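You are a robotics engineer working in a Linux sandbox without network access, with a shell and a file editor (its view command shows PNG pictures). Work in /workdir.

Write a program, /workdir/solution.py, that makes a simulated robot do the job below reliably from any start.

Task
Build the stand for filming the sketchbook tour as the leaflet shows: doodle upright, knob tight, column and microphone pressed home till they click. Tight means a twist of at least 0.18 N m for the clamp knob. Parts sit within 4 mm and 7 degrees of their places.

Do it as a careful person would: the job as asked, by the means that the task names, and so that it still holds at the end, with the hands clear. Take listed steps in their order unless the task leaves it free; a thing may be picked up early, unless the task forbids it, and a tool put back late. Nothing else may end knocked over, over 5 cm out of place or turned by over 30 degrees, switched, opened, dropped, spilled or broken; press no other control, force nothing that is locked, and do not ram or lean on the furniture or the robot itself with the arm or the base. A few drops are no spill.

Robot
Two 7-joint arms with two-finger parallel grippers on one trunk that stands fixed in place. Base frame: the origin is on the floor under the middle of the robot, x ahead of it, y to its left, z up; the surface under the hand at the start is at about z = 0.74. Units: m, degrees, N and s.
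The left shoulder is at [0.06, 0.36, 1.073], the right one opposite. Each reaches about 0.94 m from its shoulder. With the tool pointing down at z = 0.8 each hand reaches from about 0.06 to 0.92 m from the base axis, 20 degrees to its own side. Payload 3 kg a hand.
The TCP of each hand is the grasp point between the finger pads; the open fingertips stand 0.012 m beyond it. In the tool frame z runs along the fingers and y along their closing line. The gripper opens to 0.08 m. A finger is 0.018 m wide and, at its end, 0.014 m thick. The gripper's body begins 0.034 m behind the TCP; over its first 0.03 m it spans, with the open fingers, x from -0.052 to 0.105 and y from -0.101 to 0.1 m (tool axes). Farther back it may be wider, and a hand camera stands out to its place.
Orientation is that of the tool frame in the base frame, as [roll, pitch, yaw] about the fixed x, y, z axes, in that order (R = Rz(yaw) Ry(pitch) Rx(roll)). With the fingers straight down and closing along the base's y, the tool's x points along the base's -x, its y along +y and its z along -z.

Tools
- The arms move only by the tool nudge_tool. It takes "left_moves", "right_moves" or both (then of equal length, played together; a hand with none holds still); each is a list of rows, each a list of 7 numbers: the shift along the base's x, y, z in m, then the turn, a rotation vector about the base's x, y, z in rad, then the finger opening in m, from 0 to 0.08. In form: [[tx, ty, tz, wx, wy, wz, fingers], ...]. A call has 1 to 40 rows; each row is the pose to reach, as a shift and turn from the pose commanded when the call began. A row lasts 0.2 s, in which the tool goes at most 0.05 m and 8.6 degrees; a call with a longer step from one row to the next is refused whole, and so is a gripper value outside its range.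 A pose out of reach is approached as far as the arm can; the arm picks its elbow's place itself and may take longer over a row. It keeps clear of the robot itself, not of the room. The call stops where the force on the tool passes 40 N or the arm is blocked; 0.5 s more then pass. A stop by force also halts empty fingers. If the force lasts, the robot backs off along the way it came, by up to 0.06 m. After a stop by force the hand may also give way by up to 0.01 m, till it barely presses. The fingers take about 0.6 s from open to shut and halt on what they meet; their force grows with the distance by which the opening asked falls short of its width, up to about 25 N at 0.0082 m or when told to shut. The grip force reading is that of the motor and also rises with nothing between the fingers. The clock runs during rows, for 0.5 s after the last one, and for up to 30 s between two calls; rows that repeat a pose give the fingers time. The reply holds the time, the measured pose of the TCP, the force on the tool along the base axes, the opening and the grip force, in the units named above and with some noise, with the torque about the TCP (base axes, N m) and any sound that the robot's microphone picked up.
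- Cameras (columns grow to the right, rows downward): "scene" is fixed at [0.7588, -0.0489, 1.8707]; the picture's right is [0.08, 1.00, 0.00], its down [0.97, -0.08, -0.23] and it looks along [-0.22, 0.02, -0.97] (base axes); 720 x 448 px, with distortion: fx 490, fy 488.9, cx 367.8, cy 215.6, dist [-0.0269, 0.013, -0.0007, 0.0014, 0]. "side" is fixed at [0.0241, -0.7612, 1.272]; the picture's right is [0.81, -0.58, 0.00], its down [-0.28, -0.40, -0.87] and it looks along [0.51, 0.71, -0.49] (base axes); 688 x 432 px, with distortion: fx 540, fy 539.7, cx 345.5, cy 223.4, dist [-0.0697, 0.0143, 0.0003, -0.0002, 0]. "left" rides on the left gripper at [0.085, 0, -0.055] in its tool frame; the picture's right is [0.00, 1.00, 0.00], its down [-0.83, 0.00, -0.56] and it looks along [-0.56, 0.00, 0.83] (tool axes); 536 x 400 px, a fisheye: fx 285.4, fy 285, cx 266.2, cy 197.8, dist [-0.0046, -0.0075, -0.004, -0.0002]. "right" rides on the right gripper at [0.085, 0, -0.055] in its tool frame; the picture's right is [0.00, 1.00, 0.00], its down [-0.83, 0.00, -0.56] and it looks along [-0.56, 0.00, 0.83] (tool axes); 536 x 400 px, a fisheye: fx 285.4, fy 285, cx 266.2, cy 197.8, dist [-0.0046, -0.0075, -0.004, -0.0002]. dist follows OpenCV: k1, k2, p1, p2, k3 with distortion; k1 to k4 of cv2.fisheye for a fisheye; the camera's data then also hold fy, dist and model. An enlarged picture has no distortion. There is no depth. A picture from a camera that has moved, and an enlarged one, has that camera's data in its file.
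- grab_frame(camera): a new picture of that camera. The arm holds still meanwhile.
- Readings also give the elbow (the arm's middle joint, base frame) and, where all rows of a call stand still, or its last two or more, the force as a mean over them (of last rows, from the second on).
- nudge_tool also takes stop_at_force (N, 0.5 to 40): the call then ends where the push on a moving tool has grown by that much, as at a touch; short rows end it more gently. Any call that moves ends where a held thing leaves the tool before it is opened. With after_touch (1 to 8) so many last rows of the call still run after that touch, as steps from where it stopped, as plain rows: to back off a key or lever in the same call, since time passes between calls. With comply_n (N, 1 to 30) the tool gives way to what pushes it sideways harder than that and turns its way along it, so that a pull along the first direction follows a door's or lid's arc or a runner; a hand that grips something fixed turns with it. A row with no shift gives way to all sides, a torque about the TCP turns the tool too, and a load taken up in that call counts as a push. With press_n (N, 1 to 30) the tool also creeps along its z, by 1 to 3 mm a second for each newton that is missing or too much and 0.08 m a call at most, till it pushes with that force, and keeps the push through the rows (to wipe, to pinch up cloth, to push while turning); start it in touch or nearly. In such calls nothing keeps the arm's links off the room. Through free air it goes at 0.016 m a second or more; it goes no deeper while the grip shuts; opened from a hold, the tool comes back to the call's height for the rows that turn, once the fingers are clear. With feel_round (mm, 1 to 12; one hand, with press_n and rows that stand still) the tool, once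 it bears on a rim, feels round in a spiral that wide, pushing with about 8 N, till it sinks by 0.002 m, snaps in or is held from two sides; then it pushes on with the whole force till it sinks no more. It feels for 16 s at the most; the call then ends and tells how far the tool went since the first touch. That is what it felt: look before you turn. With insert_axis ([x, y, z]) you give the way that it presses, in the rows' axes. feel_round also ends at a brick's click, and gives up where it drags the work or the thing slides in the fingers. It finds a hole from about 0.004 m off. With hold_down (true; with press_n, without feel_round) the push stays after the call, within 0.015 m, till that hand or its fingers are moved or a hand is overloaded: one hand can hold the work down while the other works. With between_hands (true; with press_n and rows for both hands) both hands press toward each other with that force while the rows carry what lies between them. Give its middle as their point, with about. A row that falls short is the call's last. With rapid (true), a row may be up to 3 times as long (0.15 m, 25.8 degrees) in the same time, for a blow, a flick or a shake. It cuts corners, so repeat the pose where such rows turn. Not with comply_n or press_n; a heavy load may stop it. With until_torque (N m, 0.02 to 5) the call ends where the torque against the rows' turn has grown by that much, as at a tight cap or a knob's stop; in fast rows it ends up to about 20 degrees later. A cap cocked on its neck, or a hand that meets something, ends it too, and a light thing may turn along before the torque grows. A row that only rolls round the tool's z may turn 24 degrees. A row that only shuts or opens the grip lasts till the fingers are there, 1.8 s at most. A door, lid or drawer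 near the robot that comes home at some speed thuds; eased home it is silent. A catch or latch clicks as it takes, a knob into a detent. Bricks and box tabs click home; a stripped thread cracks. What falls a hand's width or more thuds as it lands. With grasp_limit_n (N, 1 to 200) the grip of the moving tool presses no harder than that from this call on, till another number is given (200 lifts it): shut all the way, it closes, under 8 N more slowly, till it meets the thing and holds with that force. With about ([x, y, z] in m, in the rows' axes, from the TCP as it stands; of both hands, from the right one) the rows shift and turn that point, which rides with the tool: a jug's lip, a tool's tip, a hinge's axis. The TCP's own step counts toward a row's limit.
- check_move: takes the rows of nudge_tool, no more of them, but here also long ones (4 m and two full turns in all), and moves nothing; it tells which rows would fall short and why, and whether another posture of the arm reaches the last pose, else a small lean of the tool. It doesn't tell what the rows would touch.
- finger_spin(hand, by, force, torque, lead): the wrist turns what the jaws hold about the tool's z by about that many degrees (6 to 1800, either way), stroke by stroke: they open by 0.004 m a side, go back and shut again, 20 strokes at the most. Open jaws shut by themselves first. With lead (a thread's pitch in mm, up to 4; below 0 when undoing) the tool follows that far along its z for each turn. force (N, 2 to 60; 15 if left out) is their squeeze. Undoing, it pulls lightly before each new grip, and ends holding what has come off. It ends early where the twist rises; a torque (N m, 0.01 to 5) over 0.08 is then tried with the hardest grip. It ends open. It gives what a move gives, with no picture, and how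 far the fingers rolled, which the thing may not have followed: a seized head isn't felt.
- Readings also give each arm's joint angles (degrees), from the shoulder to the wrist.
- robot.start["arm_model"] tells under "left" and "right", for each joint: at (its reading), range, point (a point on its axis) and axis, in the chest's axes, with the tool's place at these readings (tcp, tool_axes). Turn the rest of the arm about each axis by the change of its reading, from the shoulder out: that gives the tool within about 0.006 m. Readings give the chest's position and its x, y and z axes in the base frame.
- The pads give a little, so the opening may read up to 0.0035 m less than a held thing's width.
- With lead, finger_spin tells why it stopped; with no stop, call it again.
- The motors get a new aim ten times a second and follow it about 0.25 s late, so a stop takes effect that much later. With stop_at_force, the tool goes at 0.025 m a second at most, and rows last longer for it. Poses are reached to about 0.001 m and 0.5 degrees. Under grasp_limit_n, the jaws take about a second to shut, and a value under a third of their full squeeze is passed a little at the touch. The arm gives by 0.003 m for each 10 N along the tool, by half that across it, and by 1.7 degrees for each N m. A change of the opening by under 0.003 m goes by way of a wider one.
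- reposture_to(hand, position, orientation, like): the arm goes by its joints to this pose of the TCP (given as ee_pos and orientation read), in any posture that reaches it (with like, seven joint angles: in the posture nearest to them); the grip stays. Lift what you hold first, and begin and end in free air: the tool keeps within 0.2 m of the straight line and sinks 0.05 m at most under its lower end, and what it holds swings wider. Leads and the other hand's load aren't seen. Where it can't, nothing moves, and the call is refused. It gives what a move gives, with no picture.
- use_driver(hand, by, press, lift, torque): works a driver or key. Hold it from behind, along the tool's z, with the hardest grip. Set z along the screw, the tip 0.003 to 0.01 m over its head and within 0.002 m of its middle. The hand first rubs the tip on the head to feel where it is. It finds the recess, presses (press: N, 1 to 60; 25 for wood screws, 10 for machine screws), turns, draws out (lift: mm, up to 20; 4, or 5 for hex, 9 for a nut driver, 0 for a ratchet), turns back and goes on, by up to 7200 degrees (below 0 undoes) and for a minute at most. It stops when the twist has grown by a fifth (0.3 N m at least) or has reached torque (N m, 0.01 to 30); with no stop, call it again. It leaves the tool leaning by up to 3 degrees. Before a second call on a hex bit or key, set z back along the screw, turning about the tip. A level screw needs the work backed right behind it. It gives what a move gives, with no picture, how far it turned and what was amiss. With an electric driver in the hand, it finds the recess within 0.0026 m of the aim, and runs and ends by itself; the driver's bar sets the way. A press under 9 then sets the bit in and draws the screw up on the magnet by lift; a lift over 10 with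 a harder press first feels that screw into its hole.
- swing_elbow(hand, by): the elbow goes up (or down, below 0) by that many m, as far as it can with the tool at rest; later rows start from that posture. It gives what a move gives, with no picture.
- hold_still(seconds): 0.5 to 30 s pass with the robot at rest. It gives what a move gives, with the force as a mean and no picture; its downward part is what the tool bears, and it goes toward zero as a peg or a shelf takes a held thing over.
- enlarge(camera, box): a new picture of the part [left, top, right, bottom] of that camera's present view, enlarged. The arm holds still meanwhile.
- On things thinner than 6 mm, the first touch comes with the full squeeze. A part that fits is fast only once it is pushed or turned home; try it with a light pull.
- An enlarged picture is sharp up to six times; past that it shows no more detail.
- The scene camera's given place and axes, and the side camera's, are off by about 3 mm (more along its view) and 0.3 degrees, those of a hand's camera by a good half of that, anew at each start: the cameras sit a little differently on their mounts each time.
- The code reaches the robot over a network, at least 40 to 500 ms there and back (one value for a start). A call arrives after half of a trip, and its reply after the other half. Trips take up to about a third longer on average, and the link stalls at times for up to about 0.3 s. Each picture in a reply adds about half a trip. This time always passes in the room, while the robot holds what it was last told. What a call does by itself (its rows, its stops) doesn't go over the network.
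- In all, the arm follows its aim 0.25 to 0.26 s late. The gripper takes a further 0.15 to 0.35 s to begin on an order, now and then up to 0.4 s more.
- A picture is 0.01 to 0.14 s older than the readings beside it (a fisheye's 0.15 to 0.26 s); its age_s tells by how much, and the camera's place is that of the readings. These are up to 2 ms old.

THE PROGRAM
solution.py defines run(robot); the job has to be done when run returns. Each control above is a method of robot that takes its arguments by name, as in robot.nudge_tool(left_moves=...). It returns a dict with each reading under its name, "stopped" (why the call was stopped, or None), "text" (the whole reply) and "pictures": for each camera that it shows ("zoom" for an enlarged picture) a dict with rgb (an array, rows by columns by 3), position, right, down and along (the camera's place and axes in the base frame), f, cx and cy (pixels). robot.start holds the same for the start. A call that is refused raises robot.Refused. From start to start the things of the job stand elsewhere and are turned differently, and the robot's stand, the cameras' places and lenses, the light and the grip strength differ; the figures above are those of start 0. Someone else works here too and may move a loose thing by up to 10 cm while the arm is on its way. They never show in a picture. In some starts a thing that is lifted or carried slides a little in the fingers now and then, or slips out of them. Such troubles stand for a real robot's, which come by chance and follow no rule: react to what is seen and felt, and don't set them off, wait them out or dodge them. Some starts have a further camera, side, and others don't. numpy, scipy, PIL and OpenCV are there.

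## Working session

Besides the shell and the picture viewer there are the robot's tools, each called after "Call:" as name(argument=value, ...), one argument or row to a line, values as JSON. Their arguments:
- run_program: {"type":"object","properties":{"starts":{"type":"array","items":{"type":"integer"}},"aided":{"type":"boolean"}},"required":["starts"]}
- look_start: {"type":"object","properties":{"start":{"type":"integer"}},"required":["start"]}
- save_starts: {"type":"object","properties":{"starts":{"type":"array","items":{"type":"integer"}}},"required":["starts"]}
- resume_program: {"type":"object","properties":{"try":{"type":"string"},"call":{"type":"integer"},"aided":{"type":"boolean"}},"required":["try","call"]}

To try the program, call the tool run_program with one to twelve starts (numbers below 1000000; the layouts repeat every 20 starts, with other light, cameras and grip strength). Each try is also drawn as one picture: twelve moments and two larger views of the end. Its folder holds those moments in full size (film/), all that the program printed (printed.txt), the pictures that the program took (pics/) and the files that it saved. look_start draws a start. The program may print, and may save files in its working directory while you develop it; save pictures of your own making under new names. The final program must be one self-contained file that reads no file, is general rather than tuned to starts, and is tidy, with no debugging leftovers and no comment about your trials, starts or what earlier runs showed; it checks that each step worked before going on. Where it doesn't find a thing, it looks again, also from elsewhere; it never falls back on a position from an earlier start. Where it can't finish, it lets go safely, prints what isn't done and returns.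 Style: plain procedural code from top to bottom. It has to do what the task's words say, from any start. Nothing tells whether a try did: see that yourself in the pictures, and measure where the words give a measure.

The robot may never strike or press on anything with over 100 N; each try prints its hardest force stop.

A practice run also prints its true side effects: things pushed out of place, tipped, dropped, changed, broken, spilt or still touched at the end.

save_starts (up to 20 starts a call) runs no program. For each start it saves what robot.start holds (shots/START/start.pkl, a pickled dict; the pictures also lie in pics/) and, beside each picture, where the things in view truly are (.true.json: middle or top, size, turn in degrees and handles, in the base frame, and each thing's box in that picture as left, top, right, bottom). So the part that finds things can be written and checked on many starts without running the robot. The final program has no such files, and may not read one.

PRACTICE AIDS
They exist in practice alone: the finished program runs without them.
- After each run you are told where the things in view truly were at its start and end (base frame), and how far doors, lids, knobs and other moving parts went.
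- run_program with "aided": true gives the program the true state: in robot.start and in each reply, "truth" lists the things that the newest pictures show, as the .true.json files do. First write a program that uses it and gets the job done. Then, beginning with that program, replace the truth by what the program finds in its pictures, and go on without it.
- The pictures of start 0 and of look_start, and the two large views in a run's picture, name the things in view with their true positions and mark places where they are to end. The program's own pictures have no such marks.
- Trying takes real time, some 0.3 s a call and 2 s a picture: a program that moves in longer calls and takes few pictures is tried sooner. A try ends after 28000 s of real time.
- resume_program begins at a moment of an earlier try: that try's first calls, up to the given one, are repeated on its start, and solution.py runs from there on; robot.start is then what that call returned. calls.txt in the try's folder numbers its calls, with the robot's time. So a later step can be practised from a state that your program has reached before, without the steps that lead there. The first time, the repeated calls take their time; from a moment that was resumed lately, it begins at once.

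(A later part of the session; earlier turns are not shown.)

View /tmp/a.png

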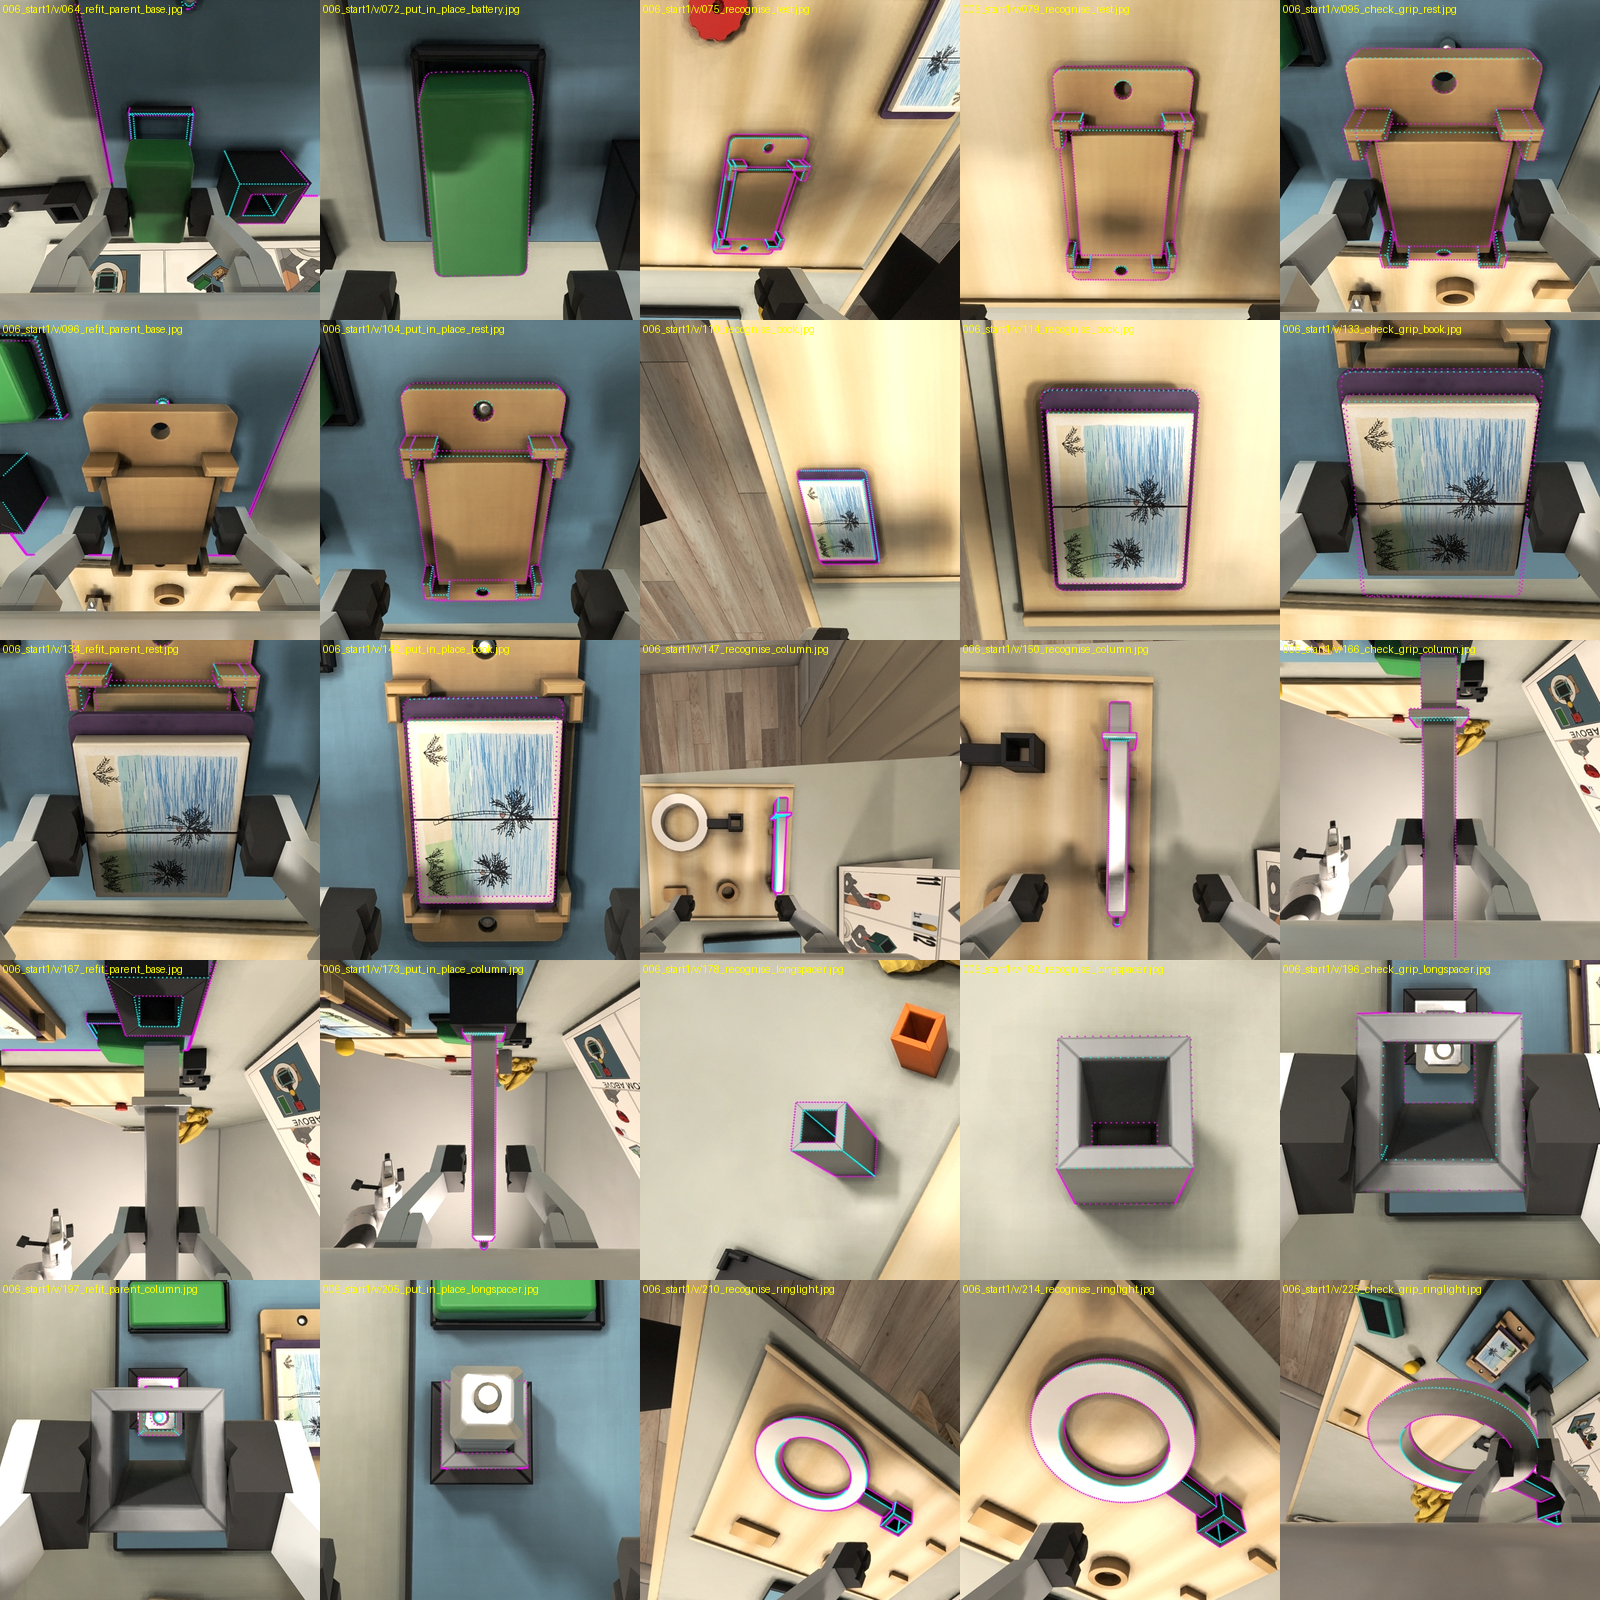

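```bash
cd /workdir && ls && ls dev && wc -l dev/*.py && cat mk.sh lg.sh && cat dev/p1_geom.py dev/p1b_parts.py
```

```text
__pycache__
dev
lg.sh
mk.sh
mont.py
pics
runs
shots
solution.py
start0
truth.py
col.py
dbg.py
dims.py
e1.py
e2.py
e3.py
fitbase.py
fitdims.py
lib0.py
o2.py
off.py
ortho.py
p1_geom.py
p1b_parts.py
p2_see.py
p3_robot.py
p4_find.py
p5_plan.py
p6_job.py
t_plan.py
t_search.py
vw.py
    36 dev/col.py
    70 dev/dbg.py
    30 dev/dims.py
    11 dev/e1.py
    38 dev/e2.py
    28 dev/e3.py
    36 dev/fitbase.py
    67 dev/fitdims.py
    36 dev/lib0.py
    21 dev/o2.py
    16 dev/off.py
    28 dev/ortho.py
   153 dev/p1_geom.py
   105 dev/p1b_parts.py
   374 dev/p2_see.py
   267 dev/p3_robot.py
   205 dev/p4_find.py
   188 dev/p5_plan.py
   128 dev/p6_job.py
    15 dev/t_plan.py
    14 dev/t_search.py
    10 dev/vw.py
  1876 total
#!/bin/bash
# mk.sh [final]  builds solution.py
cd /workdir/dev
cat p1_geom.py p1b_parts.py p2_see.py p3_robot.py p4_find.py p5_plan.py p6_job.py > ../solution.py
[ "$1" = final ] || cat dbg.py >> ../solution.py
[ -n "$2" ] && echo "RESUME='$2'" >> ../solution.py
python3 -m py_compile ../solution.py && wc -l ../solution.py
#!/bin/bash
# lg.sh RUN [grep-pattern]: compact log
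sed -e 's/ q \[[^]]*\]//; s/array(//g; s/np.float64//g; s/ \+/ /g; s/stop_at_force/saf/' /workdir/runs/$1/log.txt | grep -E "${2:-.}" | cut -c1-${3:-190}
from types import SimpleNamespace

import cv2
import numpy as np
from scipy.spatial import cKDTree
from scipy.spatial.transform import Rotation

MM = 0.001
UP = np.array([0.0, 0.0, 1.0])


# ---------------------------------------------------------------- poses

def pose(place=(0, 0, 0), turn=(0, 0, 0)):
    """4x4 pose from a place (m) and a rotation vector (degrees)."""
    T = np.eye(4)
    T[:3, :3] = Rotation.from_rotvec(np.radians(turn)).as_matrix()
    T[:3, 3] = place
    return T


def inverse(T):
    out = np.eye(4)
    out[:3, :3] = T[:3, :3].T
    out[:3, 3] = -T[:3, :3].T @ T[:3, 3]
    return out


def carry(T, points):
    return np.asarray(points) @ T[:3, :3].T + T[:3, 3]


def shifted(T, by):
    out = T.copy()
    out[:3, 3] += by
    return out


def turn_between(A, B):
    """Rotation vector (rad, base axes) that takes the orientation of A to that of B."""
    return Rotation.from_matrix(B[:3, :3] @ A[:3, :3].T).as_rotvec()


def degrees_between(A, B):
    return np.degrees(np.linalg.norm(turn_between(A, B)))


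def distance(A, B):
    return np.linalg.norm(A[:3, 3] - B[:3, 3])


def nudged(T, step, about):
    """T after a small shift and turn (six numbers) about a point."""
    out = np.eye(4)
    out[:3, :3] = Rotation.from_rotvec(step[3:]).as_matrix()
    out[:3, 3] = about + step[:3] - out[:3, :3] @ about
    return out @ T


def unit(v):
    return v / np.maximum(np.linalg.norm(v, axis=-1, keepdims=True), 1e-12)


# ---------------------------------------------------------------- shapes (sizes in mm)

def solid(colour, levels, x=0.0, y=0.0):
    """A skin over a run of rounded rectangles (half x, half y, corner radius, z), from below, outside first.

    The colour is one name, or one for each band between two levels."""
    widest = max(level[2] for level in levels)
    steps = 0 if widest == 0 else 2 if widest < 2.2 else 4 if widest < 20 else 10
    rings = []
    for a, b, r, z in levels:
        ring = []
        for corner, (sx, sy) in enumerate([(1, 1), (-1, 1), (-1, -1), (1, -1)]):
            for angle in np.radians(90 * corner + np.linspace(0, 90, steps + 1)):
                ring.append([x + sx * (a - r) + r * np.cos(angle), y + sy * (b - r) + r * np.sin(angle), z])
        rings.append(ring)
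    return colour, np.array(rings) * MM


def block(colour, a, b, low, high, x=0.0, y=0.0, r=0.0):
    return solid(colour, [(0, 0, 0, low), (a, b, r, low), (a, b, r, high), (0, 0, 0, high)], x, y)


def turned(colour, profile, x=0.0, y=0.0):
    return solid(colour, [(r, r, r, z) for r, z in profile], x, y)


def square(colour, profile, x=0.0, y=0.0):
    return solid(colour, [(a, a, 0, z) for a, z in profile], x, y)


def pillow(colour, a, b, low, high, r):
    """A block with all its edges rounded."""
    arc = [(r * (1 - np.sin(t)), r * (1 - np.cos(t))) for t in np.radians([0, 22.5, 45, 67.5, 90])]
    lower = [(a - d, b - d, r - d, low + h) for d, h in arc]
    upper = [(a - d, b - d, r - d, high - h) for d, h in arc[::-1]]
    return solid(colour, [(0, 0, 0, low)] + lower + upper + [(0, 0, 0, high)])


def build_model(solids, spacing=1.5):
    """Faces, sample points on edges and sample points on faces of a list of solids."""
    faces, normals, colours = [], [], []
    points, tangents, sides, skin, skin_face = [], [], [], [], []
    for colour, rings in solids:
        fresh = np.linalg.norm(rings - np.roll(rings, 1, 1), axis=2).max(0) > 1e-7
        rings = rings[:, fresh]
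        count, around = rings.shape[:2]
        index = -np.ones((count, around), int)
        for i in range(count - 1):
            for j in range(around):
                k = (j + 1) % around
                quad = np.array([rings[i, j], rings[i, k], rings[i + 1, k], rings[i + 1, j]])
                normal = np.cross(quad[2] - quad[0], quad[3] - quad[1])
                if np.linalg.norm(normal) < 1e-12:
                    continue
                index[i, j] = len(faces)
                amount = int(np.linalg.norm(normal) / 2 / (2 * spacing * MM) ** 2 + len(faces) * 0.618 % 1)
                u, v = ((np.arange(amount)[:, None] + len(faces)) * [0.7549, 0.5698] % 1).T
                w0, w1 = np.linalg.norm(quad[1] - quad[0]), np.linalg.norm(quad[2] - quad[3])
                if abs(w1 - w0) > 1e-6:
                    v = (np.sqrt(w0 ** 2 + v * (w1 ** 2 - w0 ** 2)) - w0) / (w1 - w0)
                skin.extend(np.stack([(1 - u) * (1 - v), u * (1 - v), u * v, (1 - u) * v], 1) @ quad)
                skin_face += [len(faces)] * amount
                faces.append(quad)
                normals.append(unit(normal))
                colours.append(colour if isinstance(colour, str) else colour[i])
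        if np.allclose(rings[0], rings[-1]):
            index[-1] = index[-2]
        for i in range(count - 1):
            for j in range(around):
                across = (rings[i, j], rings[i, (j + 1) % around], index[i, j], index[i - 1, j])
                along = (rings[i, j], rings[i + 1, j], index[i, j], index[i, j - 1])
                for start, end, one, other in (across, along):
                    length = np.linalg.norm(end - start)
                    if one < 0 or other < 0 or length < 1e-5 or normals[one] @ normals[other] > 0.9999:
                        continue
                    amount = max(1, round(length / (spacing * MM)))
                    for t in (np.arange(amount) + 0.5) / amount:
                        points.append(start + t * (end - start))
                        tangents.append((end - start) / amount)
                        sides.append((one, other))
    model = dict(faces=faces, normals=normals, colours=colours, points=points, tangents=tangents,
                 sides=sides, skin=skin, skin_face=skin_face)
    model = {key: np.array(value) for key, value in model.items()}
    model['crease'] = np.einsum('ij,ij->i', *model['normals'][model['sides'].T]) < 0.85
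    corners = model['faces'].reshape(-1, 3)
    model['middle'] = (corners.min(0) + corners.max(0)) / 2
    model['half'] = corners.max(0) - model['middle']
    model['shell'] = np.concatenate([model['skin'], model['points'][::2]])
    model['radius'] = np.linalg.norm(corners - model['middle'], axis=1).max()
    return model


def sleeve(colour, height):
    return square([colour, colour, colour, 'hole'], [(8.7, 0), (13, 0), (13, height), (8.7, height), (8.7, 0)])


def pin(low, high, x, y):
    return turned('steel', [(2.9, low), (2.9, high - 1.5), (1.9, high), (0, high)], x, y)


def brackets(colour, a, b, thick, long, low, high, x=0.0):
    """Four corner angles."""
    out = []
    for sx, sy in [(1, 1), (1, -1), (-1, 1), (-1, -1)]:
        out.append(block(colour, thick / 2, long / 2, low, high, x + sx * (a - thick / 2), sy * (b - long / 2)))
        out.append(block(colour, (long - thick) / 2, thick / 2, low, high,
                         x + sx * (a - (long + thick) / 2), sy * (b - thick / 2)))
    return out


def leaning_sheet(colour, half_width, foot, top, height):
    _, rings = block(colour, 1.5, half_width, 0, height)
    rings[..., 0] += foot * MM + rings[..., 2] * (top - foot) / height
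    return colour, rings


def finger(side, opening):
    """One finger in the tool frame."""
    levels = [(10.5, 11, 26, -34), (10.5, 11, 26, -23), (9, 7, 14.5, -5.1), (8.8, 0, 14.5, -5), (8.8, 0, 14.5, 12.3)]
    rings = []
    for half, inner, outer, z in levels:
        low, high = sorted(side * (opening / MM / 2 + y) for y in (inner, outer))
        rings.append([[half, high, z], [-half, high, z], [-half, low, z], [half, low, z]])
    rings = np.array(rings) * MM
    ends = np.repeat(rings.mean(1, keepdims=True), 4, 1)
    return 'black', np.concatenate([ends[:1], rings, ends[-1:]])


# Every part has its origin on its underside, and the axes that it has in the finished stand:
# z up, x from the book toward the column.
BOARD = [block('board', 140, 130, 0, 6), block('board', 140, 2, 6, 10, y=128), block('board', 140, 2, 6, 10, y=-128)]
SOLIDS = {
    'base': [block('black', 100, 100, 0, 13.7, r=2), block('blue', 98, 98, 13.7, 14.3),
             square('black', [(19, 14.3), (19, 43.7), (10.2, 43.7), (10.2, 14.3)], 70.7),
             solid('black', [(35, 18, 0, 14.3), (35, 18, 0, 21.8), (34.5, 17.5, 0, 21.8), (32.8, 15.6, 0, 20),
                             (32.8, 15.6, 0, 14.3)], 55.2, -62),
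             pin(14.3, 22, -30, 51.4), pin(14.3, 22, -30, -51.4)],
    'battery': [pillow('green', 32, 15, 0, 20, 2.7)],
    'rest': [block('wood', 29, 59, 0, 8.4, r=4), block('wood', 22.5, 35.5, 8.4, 13),
             *[turned('hole', [(3.7, 8.4), (3.7, 8.5), (0, 8.5)], 0, y) for y in (51.5, -51.5)],
             *brackets('wood', 29.2, 41.7, 3.7, 12, 8.4, 20)],
    'book': [block('purple', 24.5, 37, 0, 2.2, r=3), block('page', 22.5, 31.1, 2.2, 6.5)],
    'column': [square('steel', [(0, 0), (6.5, 0), (8, 2.5), (8, 26.2), (12.8, 26.2), (12.8, 30.2), (7.6, 30.2),
                                (7.6, 164), (5.4, 169), (0, 169)]),
               turned('steel', [(2.9, 169), (2.9, 177), (1.4, 179.3), (0, 179.3)])],
    'long spacer': [sleeve('grey', 60)],
    'ring light': [sleeve('black', 22), block('black', 19, 8, 0, 11, -32),
                   turned('white', [(34, 3), (50, 3), (50, 11.8), (34, 11.8), (34, 3)], -100)],
    'short spacer': [sleeve('orange', 35)],
    'arm': [sleeve('black', 22), block('black', 31, 10.8, 0, 9.7, -44), pin(9.7, 16.3, -48, 0),
            solid('black', [(12.2, 12.2, 12.2, 0), (24.8, 32.8, 2, 0), (24.8, 32.8, 2, 5), (12.2, 12.2, 12.2, 5),
                            (12.2, 12.2, 12.2, 0)], -100),
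            *brackets('black', 24.8, 32.8, 3.3, 12.3, 5, 10, -100)],
    'knob': [turned('red', [(3.2, 0), (13.2, 0), (13.2, 4.2), (15.9, 4.2), (15.9, 18), (3.2, 18), (3.2, 0)])],
    'microphone': [turned('black', [(0, 0), (8, 0), (8, 20)]),
                   turned('yellow', [(0, 20), (8.6, 20), (10.6, 23), (10.6, 34), (9.7, 37.3), (7.8, 39.6), (4.6, 41.3),
                                     (0, 42)])],
    'camera': [turned('black', [(0, 0), (11, 0), (11, 11)]), pillow('teal', 20, 28, 11, 37, 4),
               block('black', 15, 22, 37, 37.2)],
    'left board': BOARD + [block('board', 16, 5, 6, 15, 110, 45), block('board', 16, 5, 6, 15, 110, -45),
                           block('board', 22, 12, 6, 14, -85, -75),
                           turned('board', [(19, 6), (19, 18), (12, 18), (12, 6)], 19, -70)],
    'right board': BOARD,
    'leaflet': [leaning_sheet('paper', 210, -95, 44, 265)],
}

# Ranges of log(red / green), log(blue / green) and log brightness, where the table top has TABLE_COLOUR.
TABLE_COLOUR = np.array([135.0, 138.0, 125.0])
COLOURS = {
    'black': [(-0.10, 0.10), (-0.15, 0.05), (2.6, 4.2)],
    'blue': [(-0.36, -0.16), (0.02, 0.15), (4.1, 5.2)],
    'board': [(0.04, 0.16), (-0.34, -0.16), (4.5, 5.4)],
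    'green': [(-1.20, -0.42), (-0.95, -0.38), (3.3, 4.9)],
    'grey': [(-0.06, 0.05), (-0.11, 0.03), (3.4, 4.85)],
    'hole': [(-0.10, 0.80), (-0.60, 0.05), (2.6, 4.0)],
    'orange': [(0.42, 1.00), (-0.95, -0.33), (3.2, 5.1)],
    'page': [(-0.28, 0.06), (-0.15, 0.14), (4.6, 5.6)],
    'paper': [(-0.04, 0.04), (-0.09, 0.00), (4.9, 5.6)],
    'purple': [(0.08, 0.35), (0.08, 0.50), (3.0, 4.5)],
    'red': [(0.70, 1.60), (-0.22, 0.03), (3.3, 5.0)],
    'steel': [(-0.04, 0.15), (-0.33, 0.03), (4.2, 5.7)],
    'teal': [(-0.90, -0.28), (-0.22, -0.02), (3.4, 4.9)],
    'white': [(-0.03, 0.03), (-0.09, 0.01), (4.9, 5.7)],
    'wood': [(0.11, 0.28), (-0.50, -0.26), (3.9, 5.2)],
    'yellow': [(0.08, 0.38), (-1.70, -0.80), (3.8, 5.3)],
}
SHADES = {'black': -1, 'blue': 1, 'white': 1, 'page': 1}
MODELS = {name: build_model(solids, 3.0 if 'board' in name else 5.0 if name == 'leaflet' else 1.5)
          for name, solids in SOLIDS.items()}
SKETCHES = {name: build_model(solids, 1.8 + 60 * MODELS[name]['radius']) for name, solids in SOLIDS.items()}

# Turn about z (degrees) after which a thing looks the same; 0 for round ones.
PERIOD = {'base': 360, 'battery': 180, 'rest': 180, 'book': 180, 'column': 90, 'long spacer': 90, 'ring light': 360,
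          'short spacer': 90, 'arm': 360, 'knob': 0, 'microphone': 0, 'camera': 180, 'left board': 360,
          'right board': 180, 'leaflet': 360}
```

```bash
cd /workdir && cat dev/p2_see.py
```

```text
# ---------------------------------------------------------------- seeing a known shape

def make_view(picture, camera, gain=(1.0, 1.0, 1.0)):
    """An enlarged picture with its camera's pose, in colours freed of the camera's cast."""
    T = np.eye(4)
    axes = np.array([picture['right'], picture['down'], picture['along']]).T
    T[:3, :3] = Rotation.from_matrix(axes).as_matrix()
    T[:3, 3] = picture['position']
    rgb = picture['rgb'].astype(np.float32) * np.float32(gain)
    return dict(T=T, f=picture['f'], centre=np.array([picture['cx'], picture['cy']]), rgb=rgb,
                camera=camera, blockers=[], slopes={})


def project(view, points):
    local = (np.asarray(points) - view['T'][:3, 3]) @ view['T'][:3, :3]
    return view['centre'] + view['f'] * local[..., :2] / np.maximum(local[..., 2:], 1e-3)


def sample(image, pixels):
    grid = np.ascontiguousarray(pixels.reshape(len(pixels), -1, 2), np.float32)
    out = cv2.remap(image, grid, None, cv2.INTER_LINEAR, borderMode=cv2.BORDER_REPLICATE)
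    return out.reshape(pixels.shape[:-1] + image.shape[2:])


def in_picture(view, pixels, margin=3):
    height, width = view['rgb'].shape[:2]
    return ((pixels > margin) & (pixels < np.array([width, height]) - 1 - margin)).all(-1)


def hidden(model, eye, points):
    """Which points lie behind a face of the model, seen from the eye; all in the model's frame."""
    faces = model['faces'] - eye
    reach = np.einsum('ij,ij->i', faces[:, 0], model['normals'])
    faces, normals, reach = faces[reach < 0], model['normals'][reach < 0], reach[reach < 0]
    rays = points - eye
    covered = rays @ normals.T < reach - 0.05 * MM
    for k in range(4):
        covered &= rays @ np.cross(faces[:, k], faces[:, (k + 1) % 4]).T <= 1e-14
    return covered.any(1)


def unblocked(view, model, T, points):
    """Which points (in the model's frame) the view shows."""
    eye = view['T'][:3, 3]
    world = carry(T, points)
    seen = in_picture(view, project(view, world)) & ~hidden(model, carry(inverse(T), eye), points)
    sight = unit(carry(T, model['middle']) - eye)
    cone = model['radius'] / np.linalg.norm(carry(T, model['middle']) - eye)
    for other, place in view['blockers']:
        way = carry(place, other['middle']) - eye
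        in_line = np.linalg.norm(np.cross(way, sight)) < other['radius'] + 1.3 * cone * np.linalg.norm(way)
        if other is not model and in_line and seen.any():
            back = inverse(place)
            seen[seen] = ~hidden(other, carry(back, eye), carry(back, world[seen]))
    return seen


def visible_edges(view, model, T):
    """Indices of the edge points that the view shows, and whether each lies on an outline."""
    eye = carry(inverse(T), view['T'][:3, 3])
    facing = np.einsum('ijk,ik->ij', model['normals'][model['sides']], unit(eye - model['points']))
    outline = (facing.max(1) > 0) & (facing.min(1) <= 0)
    index = np.flatnonzero(outline | (model['crease'] & (facing.min(1) > 0.08)))
    index = index[unblocked(view, model, T, model['points'][index])]
    return index, outline[index]


def edge_pixels(view, model, T, index):
    """Pixel, unit normal and share of the picture (pixels of length) of edge points."""
    pixels = project(view, carry(T, model['points'][index]))
    run = project(view, carry(T, model['points'][index] + model['tangents'][index])) - pixels
    return pixels, unit(run[:, ::-1] * [1, -1]), np.linalg.norm(run, axis=1)


def polarity(view, model, T, index, pixels, normals):
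    """+1 where an outline has to grow brighter along its normal, -1 where darker, 0 where either may be."""
    faces = model['sides'][index]
    outward = model['normals'][faces].sum(1)
    outward = project(view, carry(T, model['points'][index] + MM * outward)) - pixels
    shade = np.select([model['colours'][faces[:, 0]] == colour for colour in SHADES], list(SHADES.values()))
    return -shade * np.sign(np.einsum('ij,ij->i', outward, normals))


def slopes(view, blur):
    """Gradients of the picture, on a scale on which dark and bright things show edges alike."""
    if blur not in view['slopes']:
        level = cv2.GaussianBlur(np.log(view['rgb'] + 30), (0, 0), blur)
        view['slopes'][blur] = [cv2.Sobel(level, -1, *way, scale=blur * 2.5 / 8) for way in ((1, 0), (0, 1))]
    return view['slopes'][blur]


def nearest_edges(view, pixels, normals, reach, signs):
    """Offset (pixels) and strength of the best edge of the picture along each normal."""
    blur = 1.1 if reach < 8 else 1.8
    steps = np.arange(-np.ceil(reach) - 1, np.ceil(reach) + 2)
    line = pixels[:, None] + steps[:, None] * normals[:, None]
    gx, gy = (sample(image, line) for image in slopes(view, blur))
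    nx, ny = normals[:, None, :1], normals[:, None, 1:]
    across = gx * nx + gy * ny
    profile = np.linalg.norm(across, axis=2) * (across.sum(2) * signs[:, None] >= 0)
    askew = np.linalg.norm(gx * ny - gy * nx, axis=2)
    before, here, after = profile[:, :-2], profile[:, 1:-1], profile[:, 2:]
    strength = np.maximum(here - 1.5 * askew[:, 1:-1], 0) * (here >= before) * (here > after)
    best = np.argmax(np.sqrt(strength) * np.exp(-(steps[1:-1] / reach) ** 2), axis=1)
    before, here, after, strength = (a[np.arange(len(best)), best] for a in (before, here, after, strength))
    fine = 0.5 * (after - before) / np.maximum(2 * here - before - after, 1e-6)
    return steps[best + 1] + np.clip(fine, -0.5, 0.5), strength


def edge_equations(view, model, T, reach, about):
    """Linear equations (rows, offsets in m, weights) for the small move of T that puts its edges on the picture's."""
    index, outline = visible_edges(view, model, T)
    if len(index) < 4:
        return np.zeros((0, 6)), np.zeros(0), np.zeros(0), index
    world = carry(T, model['points'][index])
    axes, eye = view['T'][:3, :3], view['T'][:3, 3]
    pixels, normals, share = edge_pixels(view, model, T, index)
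    scale = view['f'] / ((world - eye) @ axes[:, 2])
    signs = outline * polarity(view, model, T, index, pixels, normals)
    offset, strength = nearest_edges(view, pixels, normals, max(2.5, reach * np.median(scale)), signs)
    lean = np.einsum('ij,ij->i', normals, pixels - view['centre']) / view['f']
    push = np.column_stack([normals, -lean]) @ axes.T
    weight = strength ** 2 / (strength ** 2 + 0.12 ** 2) * np.minimum(share / scale / (1.5 * MM), 2)
    return np.column_stack([push, np.cross(world - about, push)]), offset / scale, weight, index


def stitch(tiles):
    """One picture from enlarged pictures of a fixed camera."""
    f = min(tile['f'] for tile in tiles)
    spans = np.array([[(np.array(corner) - [tile['cx'], tile['cy']]) * f / tile['f']
                       for corner in ([0, 0], tile['rgb'].shape[1::-1])] for tile in tiles])
    centre = -spans[:, 0].min(0)
    size = tuple(int(n) for n in spans[:, 1].max(0) + centre)
    rgb = np.zeros((size[1], size[0], 3), np.uint8)
    for tile, span in zip(tiles, spans):
        warp = np.column_stack([np.eye(2) * f / tile['f'], span[0] + centre])
        covered = cv2.warpAffine(np.full(tile['rgb'].shape[:2], 255, np.uint8), warp, size) == 255
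        rgb[covered] = cv2.warpAffine(tile['rgb'], warp, size)[covered]
    return dict(tiles[0], rgb=rgb, f=f, cx=centre[0], cy=centre[1])


def floor_plan(view, low, high, z, cell):
    """The picture as it falls on a level plane (rows along x, columns along y), and where it has data."""
    xs, ys = (np.arange(low[k], high[k], cell) for k in (0, 1))
    grid = np.stack([*np.meshgrid(xs, ys, indexing='ij'), np.full((len(xs), len(ys)), z)], -1)
    pixels = project(view, grid)
    spread = np.median(np.linalg.norm(np.diff(pixels[::8, ::8], axis=0), axis=2)) / 8
    rgb = cv2.GaussianBlur(view['rgb'], (0, 0), 0.4 * spread) if spread > 1.5 else view['rgb']
    return sample(rgb, pixels), in_picture(view, pixels), grid


def tones(rgb):
    level = np.log(rgb + 15)
    return np.stack([level[..., 0] - level[..., 1], level[..., 2] - level[..., 1], level.mean(-1)], -1)


def likeness(tone, colour):
    """How well tones fit a named colour, from 0 to 1."""
    low, high = np.array(COLOURS[colour], np.float32).T
    softness = np.float32([0.03, 0.03, 0.15]) + np.float32([0.1, 0.1, 0]) * np.minimum(abs(low), abs(high))
    beyond = np.maximum(np.maximum(low - tone, tone - high), 0) / softness
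    return np.exp(-0.5 * (beyond ** 2).sum(-1))


def table_gain(view, table_z):
    """Factors for red, green and blue that give the bare table top its usual colour."""
    rgb, shown, _ = floor_plan(view, (0.42, -0.75), (1.0, 0.35), table_z, 6 * MM)
    tone = tones(rgb[shown])
    centre = np.array([0, -0.08, np.median(tone[:, 2])])
    for width in (0.12, 0.08, 0.05, 0.04, 0.04):
        weight = np.exp(-0.5 * (((tone - centre) / [width, 1.3 * width, 0.35]) ** 2).sum(1)) + 1e-12
        centre = weight @ tone / weight.sum()
    return TABLE_COLOUR / (weight @ rgb[shown] / weight.sum())


def visible_skin(view, model, T):
    """Points on the faces that the view shows (base frame), their colours and their shares of the picture."""
    eye = carry(inverse(T), view['T'][:3, 3])
    facing = np.einsum('ij,ij->i', model['normals'][model['skin_face']], unit(eye - model['skin']))
    index = np.flatnonzero(facing > 0.15)
    index = index[::1 + len(index) // 600]
    index = index[unblocked(view, model, T, model['skin'][index])]
    return carry(T, model['skin'][index]), model['colours'][model['skin_face'][index]], facing[index]


def agreement(views, model, T, slack=0.6 * MM):
    """How well the views bear out this pose by edges and colours, from 0 to 1."""
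    edge_sum = edge_total = colour_sum = colour_total = 0.0
    for view in views:
        index, outline = visible_edges(view, model, T)
        points, colours, shares = visible_skin(view, model, T)
        if len(index) < 8 or len(points) < 4:
            continue
        pixels, normals, share = edge_pixels(view, model, T, index)
        scale = view['f'] / ((carry(T, model['middle']) - view['T'][:3, 3]) @ view['T'][:3, 2])
        tolerance = max(1.2, slack * scale)
        signs = outline * polarity(view, model, T, index, pixels, normals)
        offset, strength = nearest_edges(view, pixels, normals, 2 * tolerance, signs)
        weight = share / scale * np.where(outline, 1, 0.5)
        edge_sum += weight @ (strength ** 2 / (strength ** 2 + 0.07 ** 2) * np.exp(-0.5 * (offset / tolerance) ** 2))
        edge_total += weight.sum()
        tone = tones(sample(view['rgb'], project(view, points)))
        for colour in set(colours):
            mine = colours == colour
            weight = shares[mine] / np.sqrt(shares[mine].sum())
            colour_sum += weight @ likeness(tone[mine], colour)
            colour_total += weight.sum()
    return edge_sum / edge_total * colour_sum / colour_total if edge_total else 0.0


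def fit(views, model, start, spread, reaches=(5, 4, 3, 2, 1.5, 1, 0.7, 0.5), axes=np.eye(3)):
    """The pose near start whose edges fit the views.

    spread is how far it may be from start (three mm, three degrees) along and about the axes."""
    about = carry(start, model['middle'])
    frame = np.kron(np.eye(2), axes)
    stiffness = frame @ np.diag((MM / (np.array(spread) * ([MM] * 3 + [np.pi / 180] * 3))) ** 2) @ frame.T
    T = start
    for reach in reaches:
        middle = carry(T, model['middle'])
        matrix = stiffness.copy()
        target = stiffness @ np.concatenate([about - middle, turn_between(T, start)])
        for view in views:
            rows, offsets, weight, _ = edge_equations(view, model, T, reach * MM, middle)
            weight = weight / (1 + (offsets / (0.4 * reach * MM)) ** 2)
            matrix += rows.T @ (rows * weight[:, None])
            target += rows.T @ (weight * offsets)
        T = nudged(T, np.linalg.solve(matrix, target), middle)
    return T


def fit_with_camera(views, model, start, spread, reaches=(12, 12, 9, 9, 6, 6, 4, 4, 4, 3, 3, 2, 2, 1.5, 1, 1, 0.7)):
    """The pose of a thing together with the error in the mount of the camera that took the views."""
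    spread = np.concatenate([spread, (0.6, 0.6, 1.0, 0.06, 0.06, 0.04)]) * np.tile([MM] * 3 + [np.pi / 180] * 3, 2)
    stiffness = np.diag((MM / spread) ** 2)
    T, mount = start, np.eye(4)
    for reach in reaches:
        about = T[:3, 3]
        matrix = stiffness.copy()
        target = stiffness @ np.concatenate([start[:3, 3] - about, turn_between(T, start),
                                             -mount[:3, 3], turn_between(mount, np.eye(4))])
        for view in views:
            camera = view['T'] @ mount
            rows, offsets, weight, index = edge_equations(dict(view, T=camera), model, T, reach * MM, about)
            weight = weight / (1 + (offsets / (0.4 * reach * MM)) ** 2)
            arms = carry(T, model['points'][index[:len(rows)]]) - camera[:3, 3]
            rows = np.column_stack([rows, -rows[:, :3] @ camera[:3, :3], np.cross(rows[:, :3], arms) @ camera[:3, :3]])
            matrix += rows.T @ (rows * weight[:, None])
            target += rows.T @ (weight * offsets)
        step = np.linalg.solve(matrix, target)
        T, mount = nudged(T, step[:6], about), mount @ pose(step[6:9], np.degrees(step[9:]))
    return T, mount


def resting(name, turn, place=(0, 0, 0)):
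    """Pose of a thing that is turned so and lies on a level surface with its middle over a place."""
    T = pose(turn=turn)
    model = MODELS[name]
    middle = carry(T, model['middle'])
    return shifted(T, np.array(place) - [middle[0], middle[1], carry(T, model['faces'])[..., 2].min()])


def search(view, name, lies, low, high, z, keep=4):
    """The likeliest poses of a thing in a part of the table, found by trying every place and turn.

    lies are the ways in which it may lie, as (turn, yaws)."""
    model = SKETCHES[name]
    cell = max(2 * MM, model['radius'] / 40)
    eye = view['T'][:3, 3]
    level = z + min(model['middle'][2], 20 * MM)
    rim = int((1.2 * model['radius'] + 30 * MM) / cell)
    rgb, shown, grid = floor_plan(view, np.array(low) - rim * cell, np.array(high) + rim * cell, level, cell / 2)
    gx, gy = slopes(dict(rgb=rgb, slopes={}), 1.0)[::-1]
    layers = {}
    for k in range(8):
        c, s = np.cos(k * np.pi / 8), np.sin(k * np.pi / 8)
        strength = np.maximum(np.linalg.norm(c * gx + s * gy, axis=2) - np.linalg.norm(s * gx - c * gy, axis=2), 0)
        response = cv2.dilate(np.float32(shown * strength ** 2 / (strength ** 2 + 0.1 ** 2)), np.ones((3, 3)))
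        layers[k] = np.ascontiguousarray(cv2.GaussianBlur(response, (0, 0), 1.2)[::2, ::2])
    tone = tones(rgb[::2, ::2])
    for colour in set(model['colours']):
        layers[colour] = np.float32(likeness(tone, colour) * shown[::2, ::2])
    grid = grid[::2, ::2]
    main = max(set(model['colours']), key=lambda colour: (model['colours'][model['skin_face']] == colour).sum())
    whole = dict(view, f=1.0, centre=np.array([50.0, 50.0]), rgb=np.empty((100, 100, 0)), blockers=[])
    side = max(8, int((eye[2] - z) * min(0.25 / cell, 1.2 / model['middle'][2])))
    found = []
    for top in range(rim, grid.shape[0] - rim, side):
        for left in range(rim, grid.shape[1] - rim, side):
            rows, columns = min(side, grid.shape[0] - rim - top), min(side, grid.shape[1] - rim - left)
            if layers[main][top - rim // 2:top + rows + rim // 2, left - rim // 2:left + columns + rim // 2].sum() < 8:
                continue
            anchor = grid[top + rows // 2, left + columns // 2]

            def average(points, keys, weights):
                flat = eye + (points - eye) * ((level - eye[2]) / (points[:, 2:] - eye[2]))
                steps = np.clip(np.rint((flat - anchor)[:, :2] / cell), -rim, rim).astype(int) + [top, left]
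                total = np.zeros((rows, columns), np.float32)
                for (i, j), key, weight in zip(steps, keys, np.float32(weights / weights.sum())):
                    total += weight * layers[key][i:i + rows, j:j + columns]
                return total

            for turn, yaws in lies:
                lying = resting(name, turn)
                for yaw in yaws:
                    T = pose((anchor[0], anchor[1], z), (0, 0, yaw)) @ lying
                    index, outline = visible_edges(whole, model, T)
                    points, colours, shares = visible_skin(whole, model, T)
                    if len(index) < 8 or len(points) < 4:
                        continue
                    run = model['tangents'][index] @ T[:3, :3].T
                    edge = carry(T, model['points'][index])
                    run -= (edge - eye) * run[:, 2:] / (edge[:, 2:] - eye[2])
                    bins = np.rint(np.arctan2(run[:, 0], -run[:, 1]) / (np.pi / 8)).astype(int) % 8
                    score = average(edge, bins, np.linalg.norm(run, axis=1) * np.where(outline, 1, 0.5))
                    shares = shares / np.sqrt([shares[colours == colour].sum() for colour in colours])
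                    score *= average(points, colours, shares)
                    for _ in range(2):
                        i, j = np.unravel_index(np.argmax(score), score.shape)
                        found.append((score[i, j], shifted(T, grid[top + i, left + j] - anchor)))
                        score[max(0, i - 8):i + 9, max(0, j - 8):j + 9] = 0
    chosen = []
    for score, T in sorted(found, key=lambda entry: -entry[0]):
        if len(chosen) < keep and score > 0.02 and not any(alike(name, T, other, 10 * MM, 25) for other in chosen):
            chosen.append(T)
    return chosen


def twins(name, T):
    """The poses in which a thing looks as it does in T."""
    turns = [pose(turn=(0, 0, yaw)) for yaw in range(0, 360, PERIOD[name] or 15)]
    if name in ('battery', 'long spacer', 'short spacer'):
        over = pose(2 * MODELS[name]['middle'] * UP, (180, 0, 0))
        turns += [over @ turn for turn in turns]
    return [T @ turn for turn in turns]


def nearest_twin(name, T, like):
    return min(twins(name, T), key=lambda twin: -np.trace(twin[:3, :3].T @ like[:3, :3]))


def misfit(name, T, like):
    """Distance (m) and angle (degrees) between two poses of a thing, leaving out turns that change nothing."""
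    T, middle = nearest_twin(name, T, like), MODELS[name]['middle']
    angle = degrees_between(T, like) if PERIOD[name] else np.degrees(np.arccos(min(1, T[:3, 2] @ like[:3, 2])))
    return np.linalg.norm(carry(T, middle) - carry(like, middle)), angle


def alike(name, T, like, shift, angle):
    apart, turned_by = misfit(name, T, like)
    return apart < shift and turned_by < angle


def usual_lies(name):
    """How a thing lies when it is laid out, as (turn, yaws)."""
    step = np.clip(0.25 / MODELS[name]['radius'], 3, 10)
    if name == 'column':
        return [((90, 0, 0), np.arange(0, 360, step))]
    if name in ('base', 'leaflet', 'left board', 'right board'):
        return [((0, 0, 0), np.arange(-24, 25, step))]
    return [((0, 0, 0), np.arange(0, PERIOD[name] or 1, step))]


def sightings(view, name, lies, low, high, z, keep=4):
    """Fitted (score, pose) of a thing in one view, the best first."""
    model = MODELS[name]
    found = []
    for T in search(view, name, lies, low, high, z, keep):
        wide = max(1, model['radius'] / 0.1)
        T = fit([view], model, T, (20, 20, 1.5, 1, 1, 20), np.array([4, 3, 3, 2, 2]) * wide)
        found.append((agreement([view], model, T, wide * MM), T))
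    return sorted(found, key=lambda entry: -entry[0])
```

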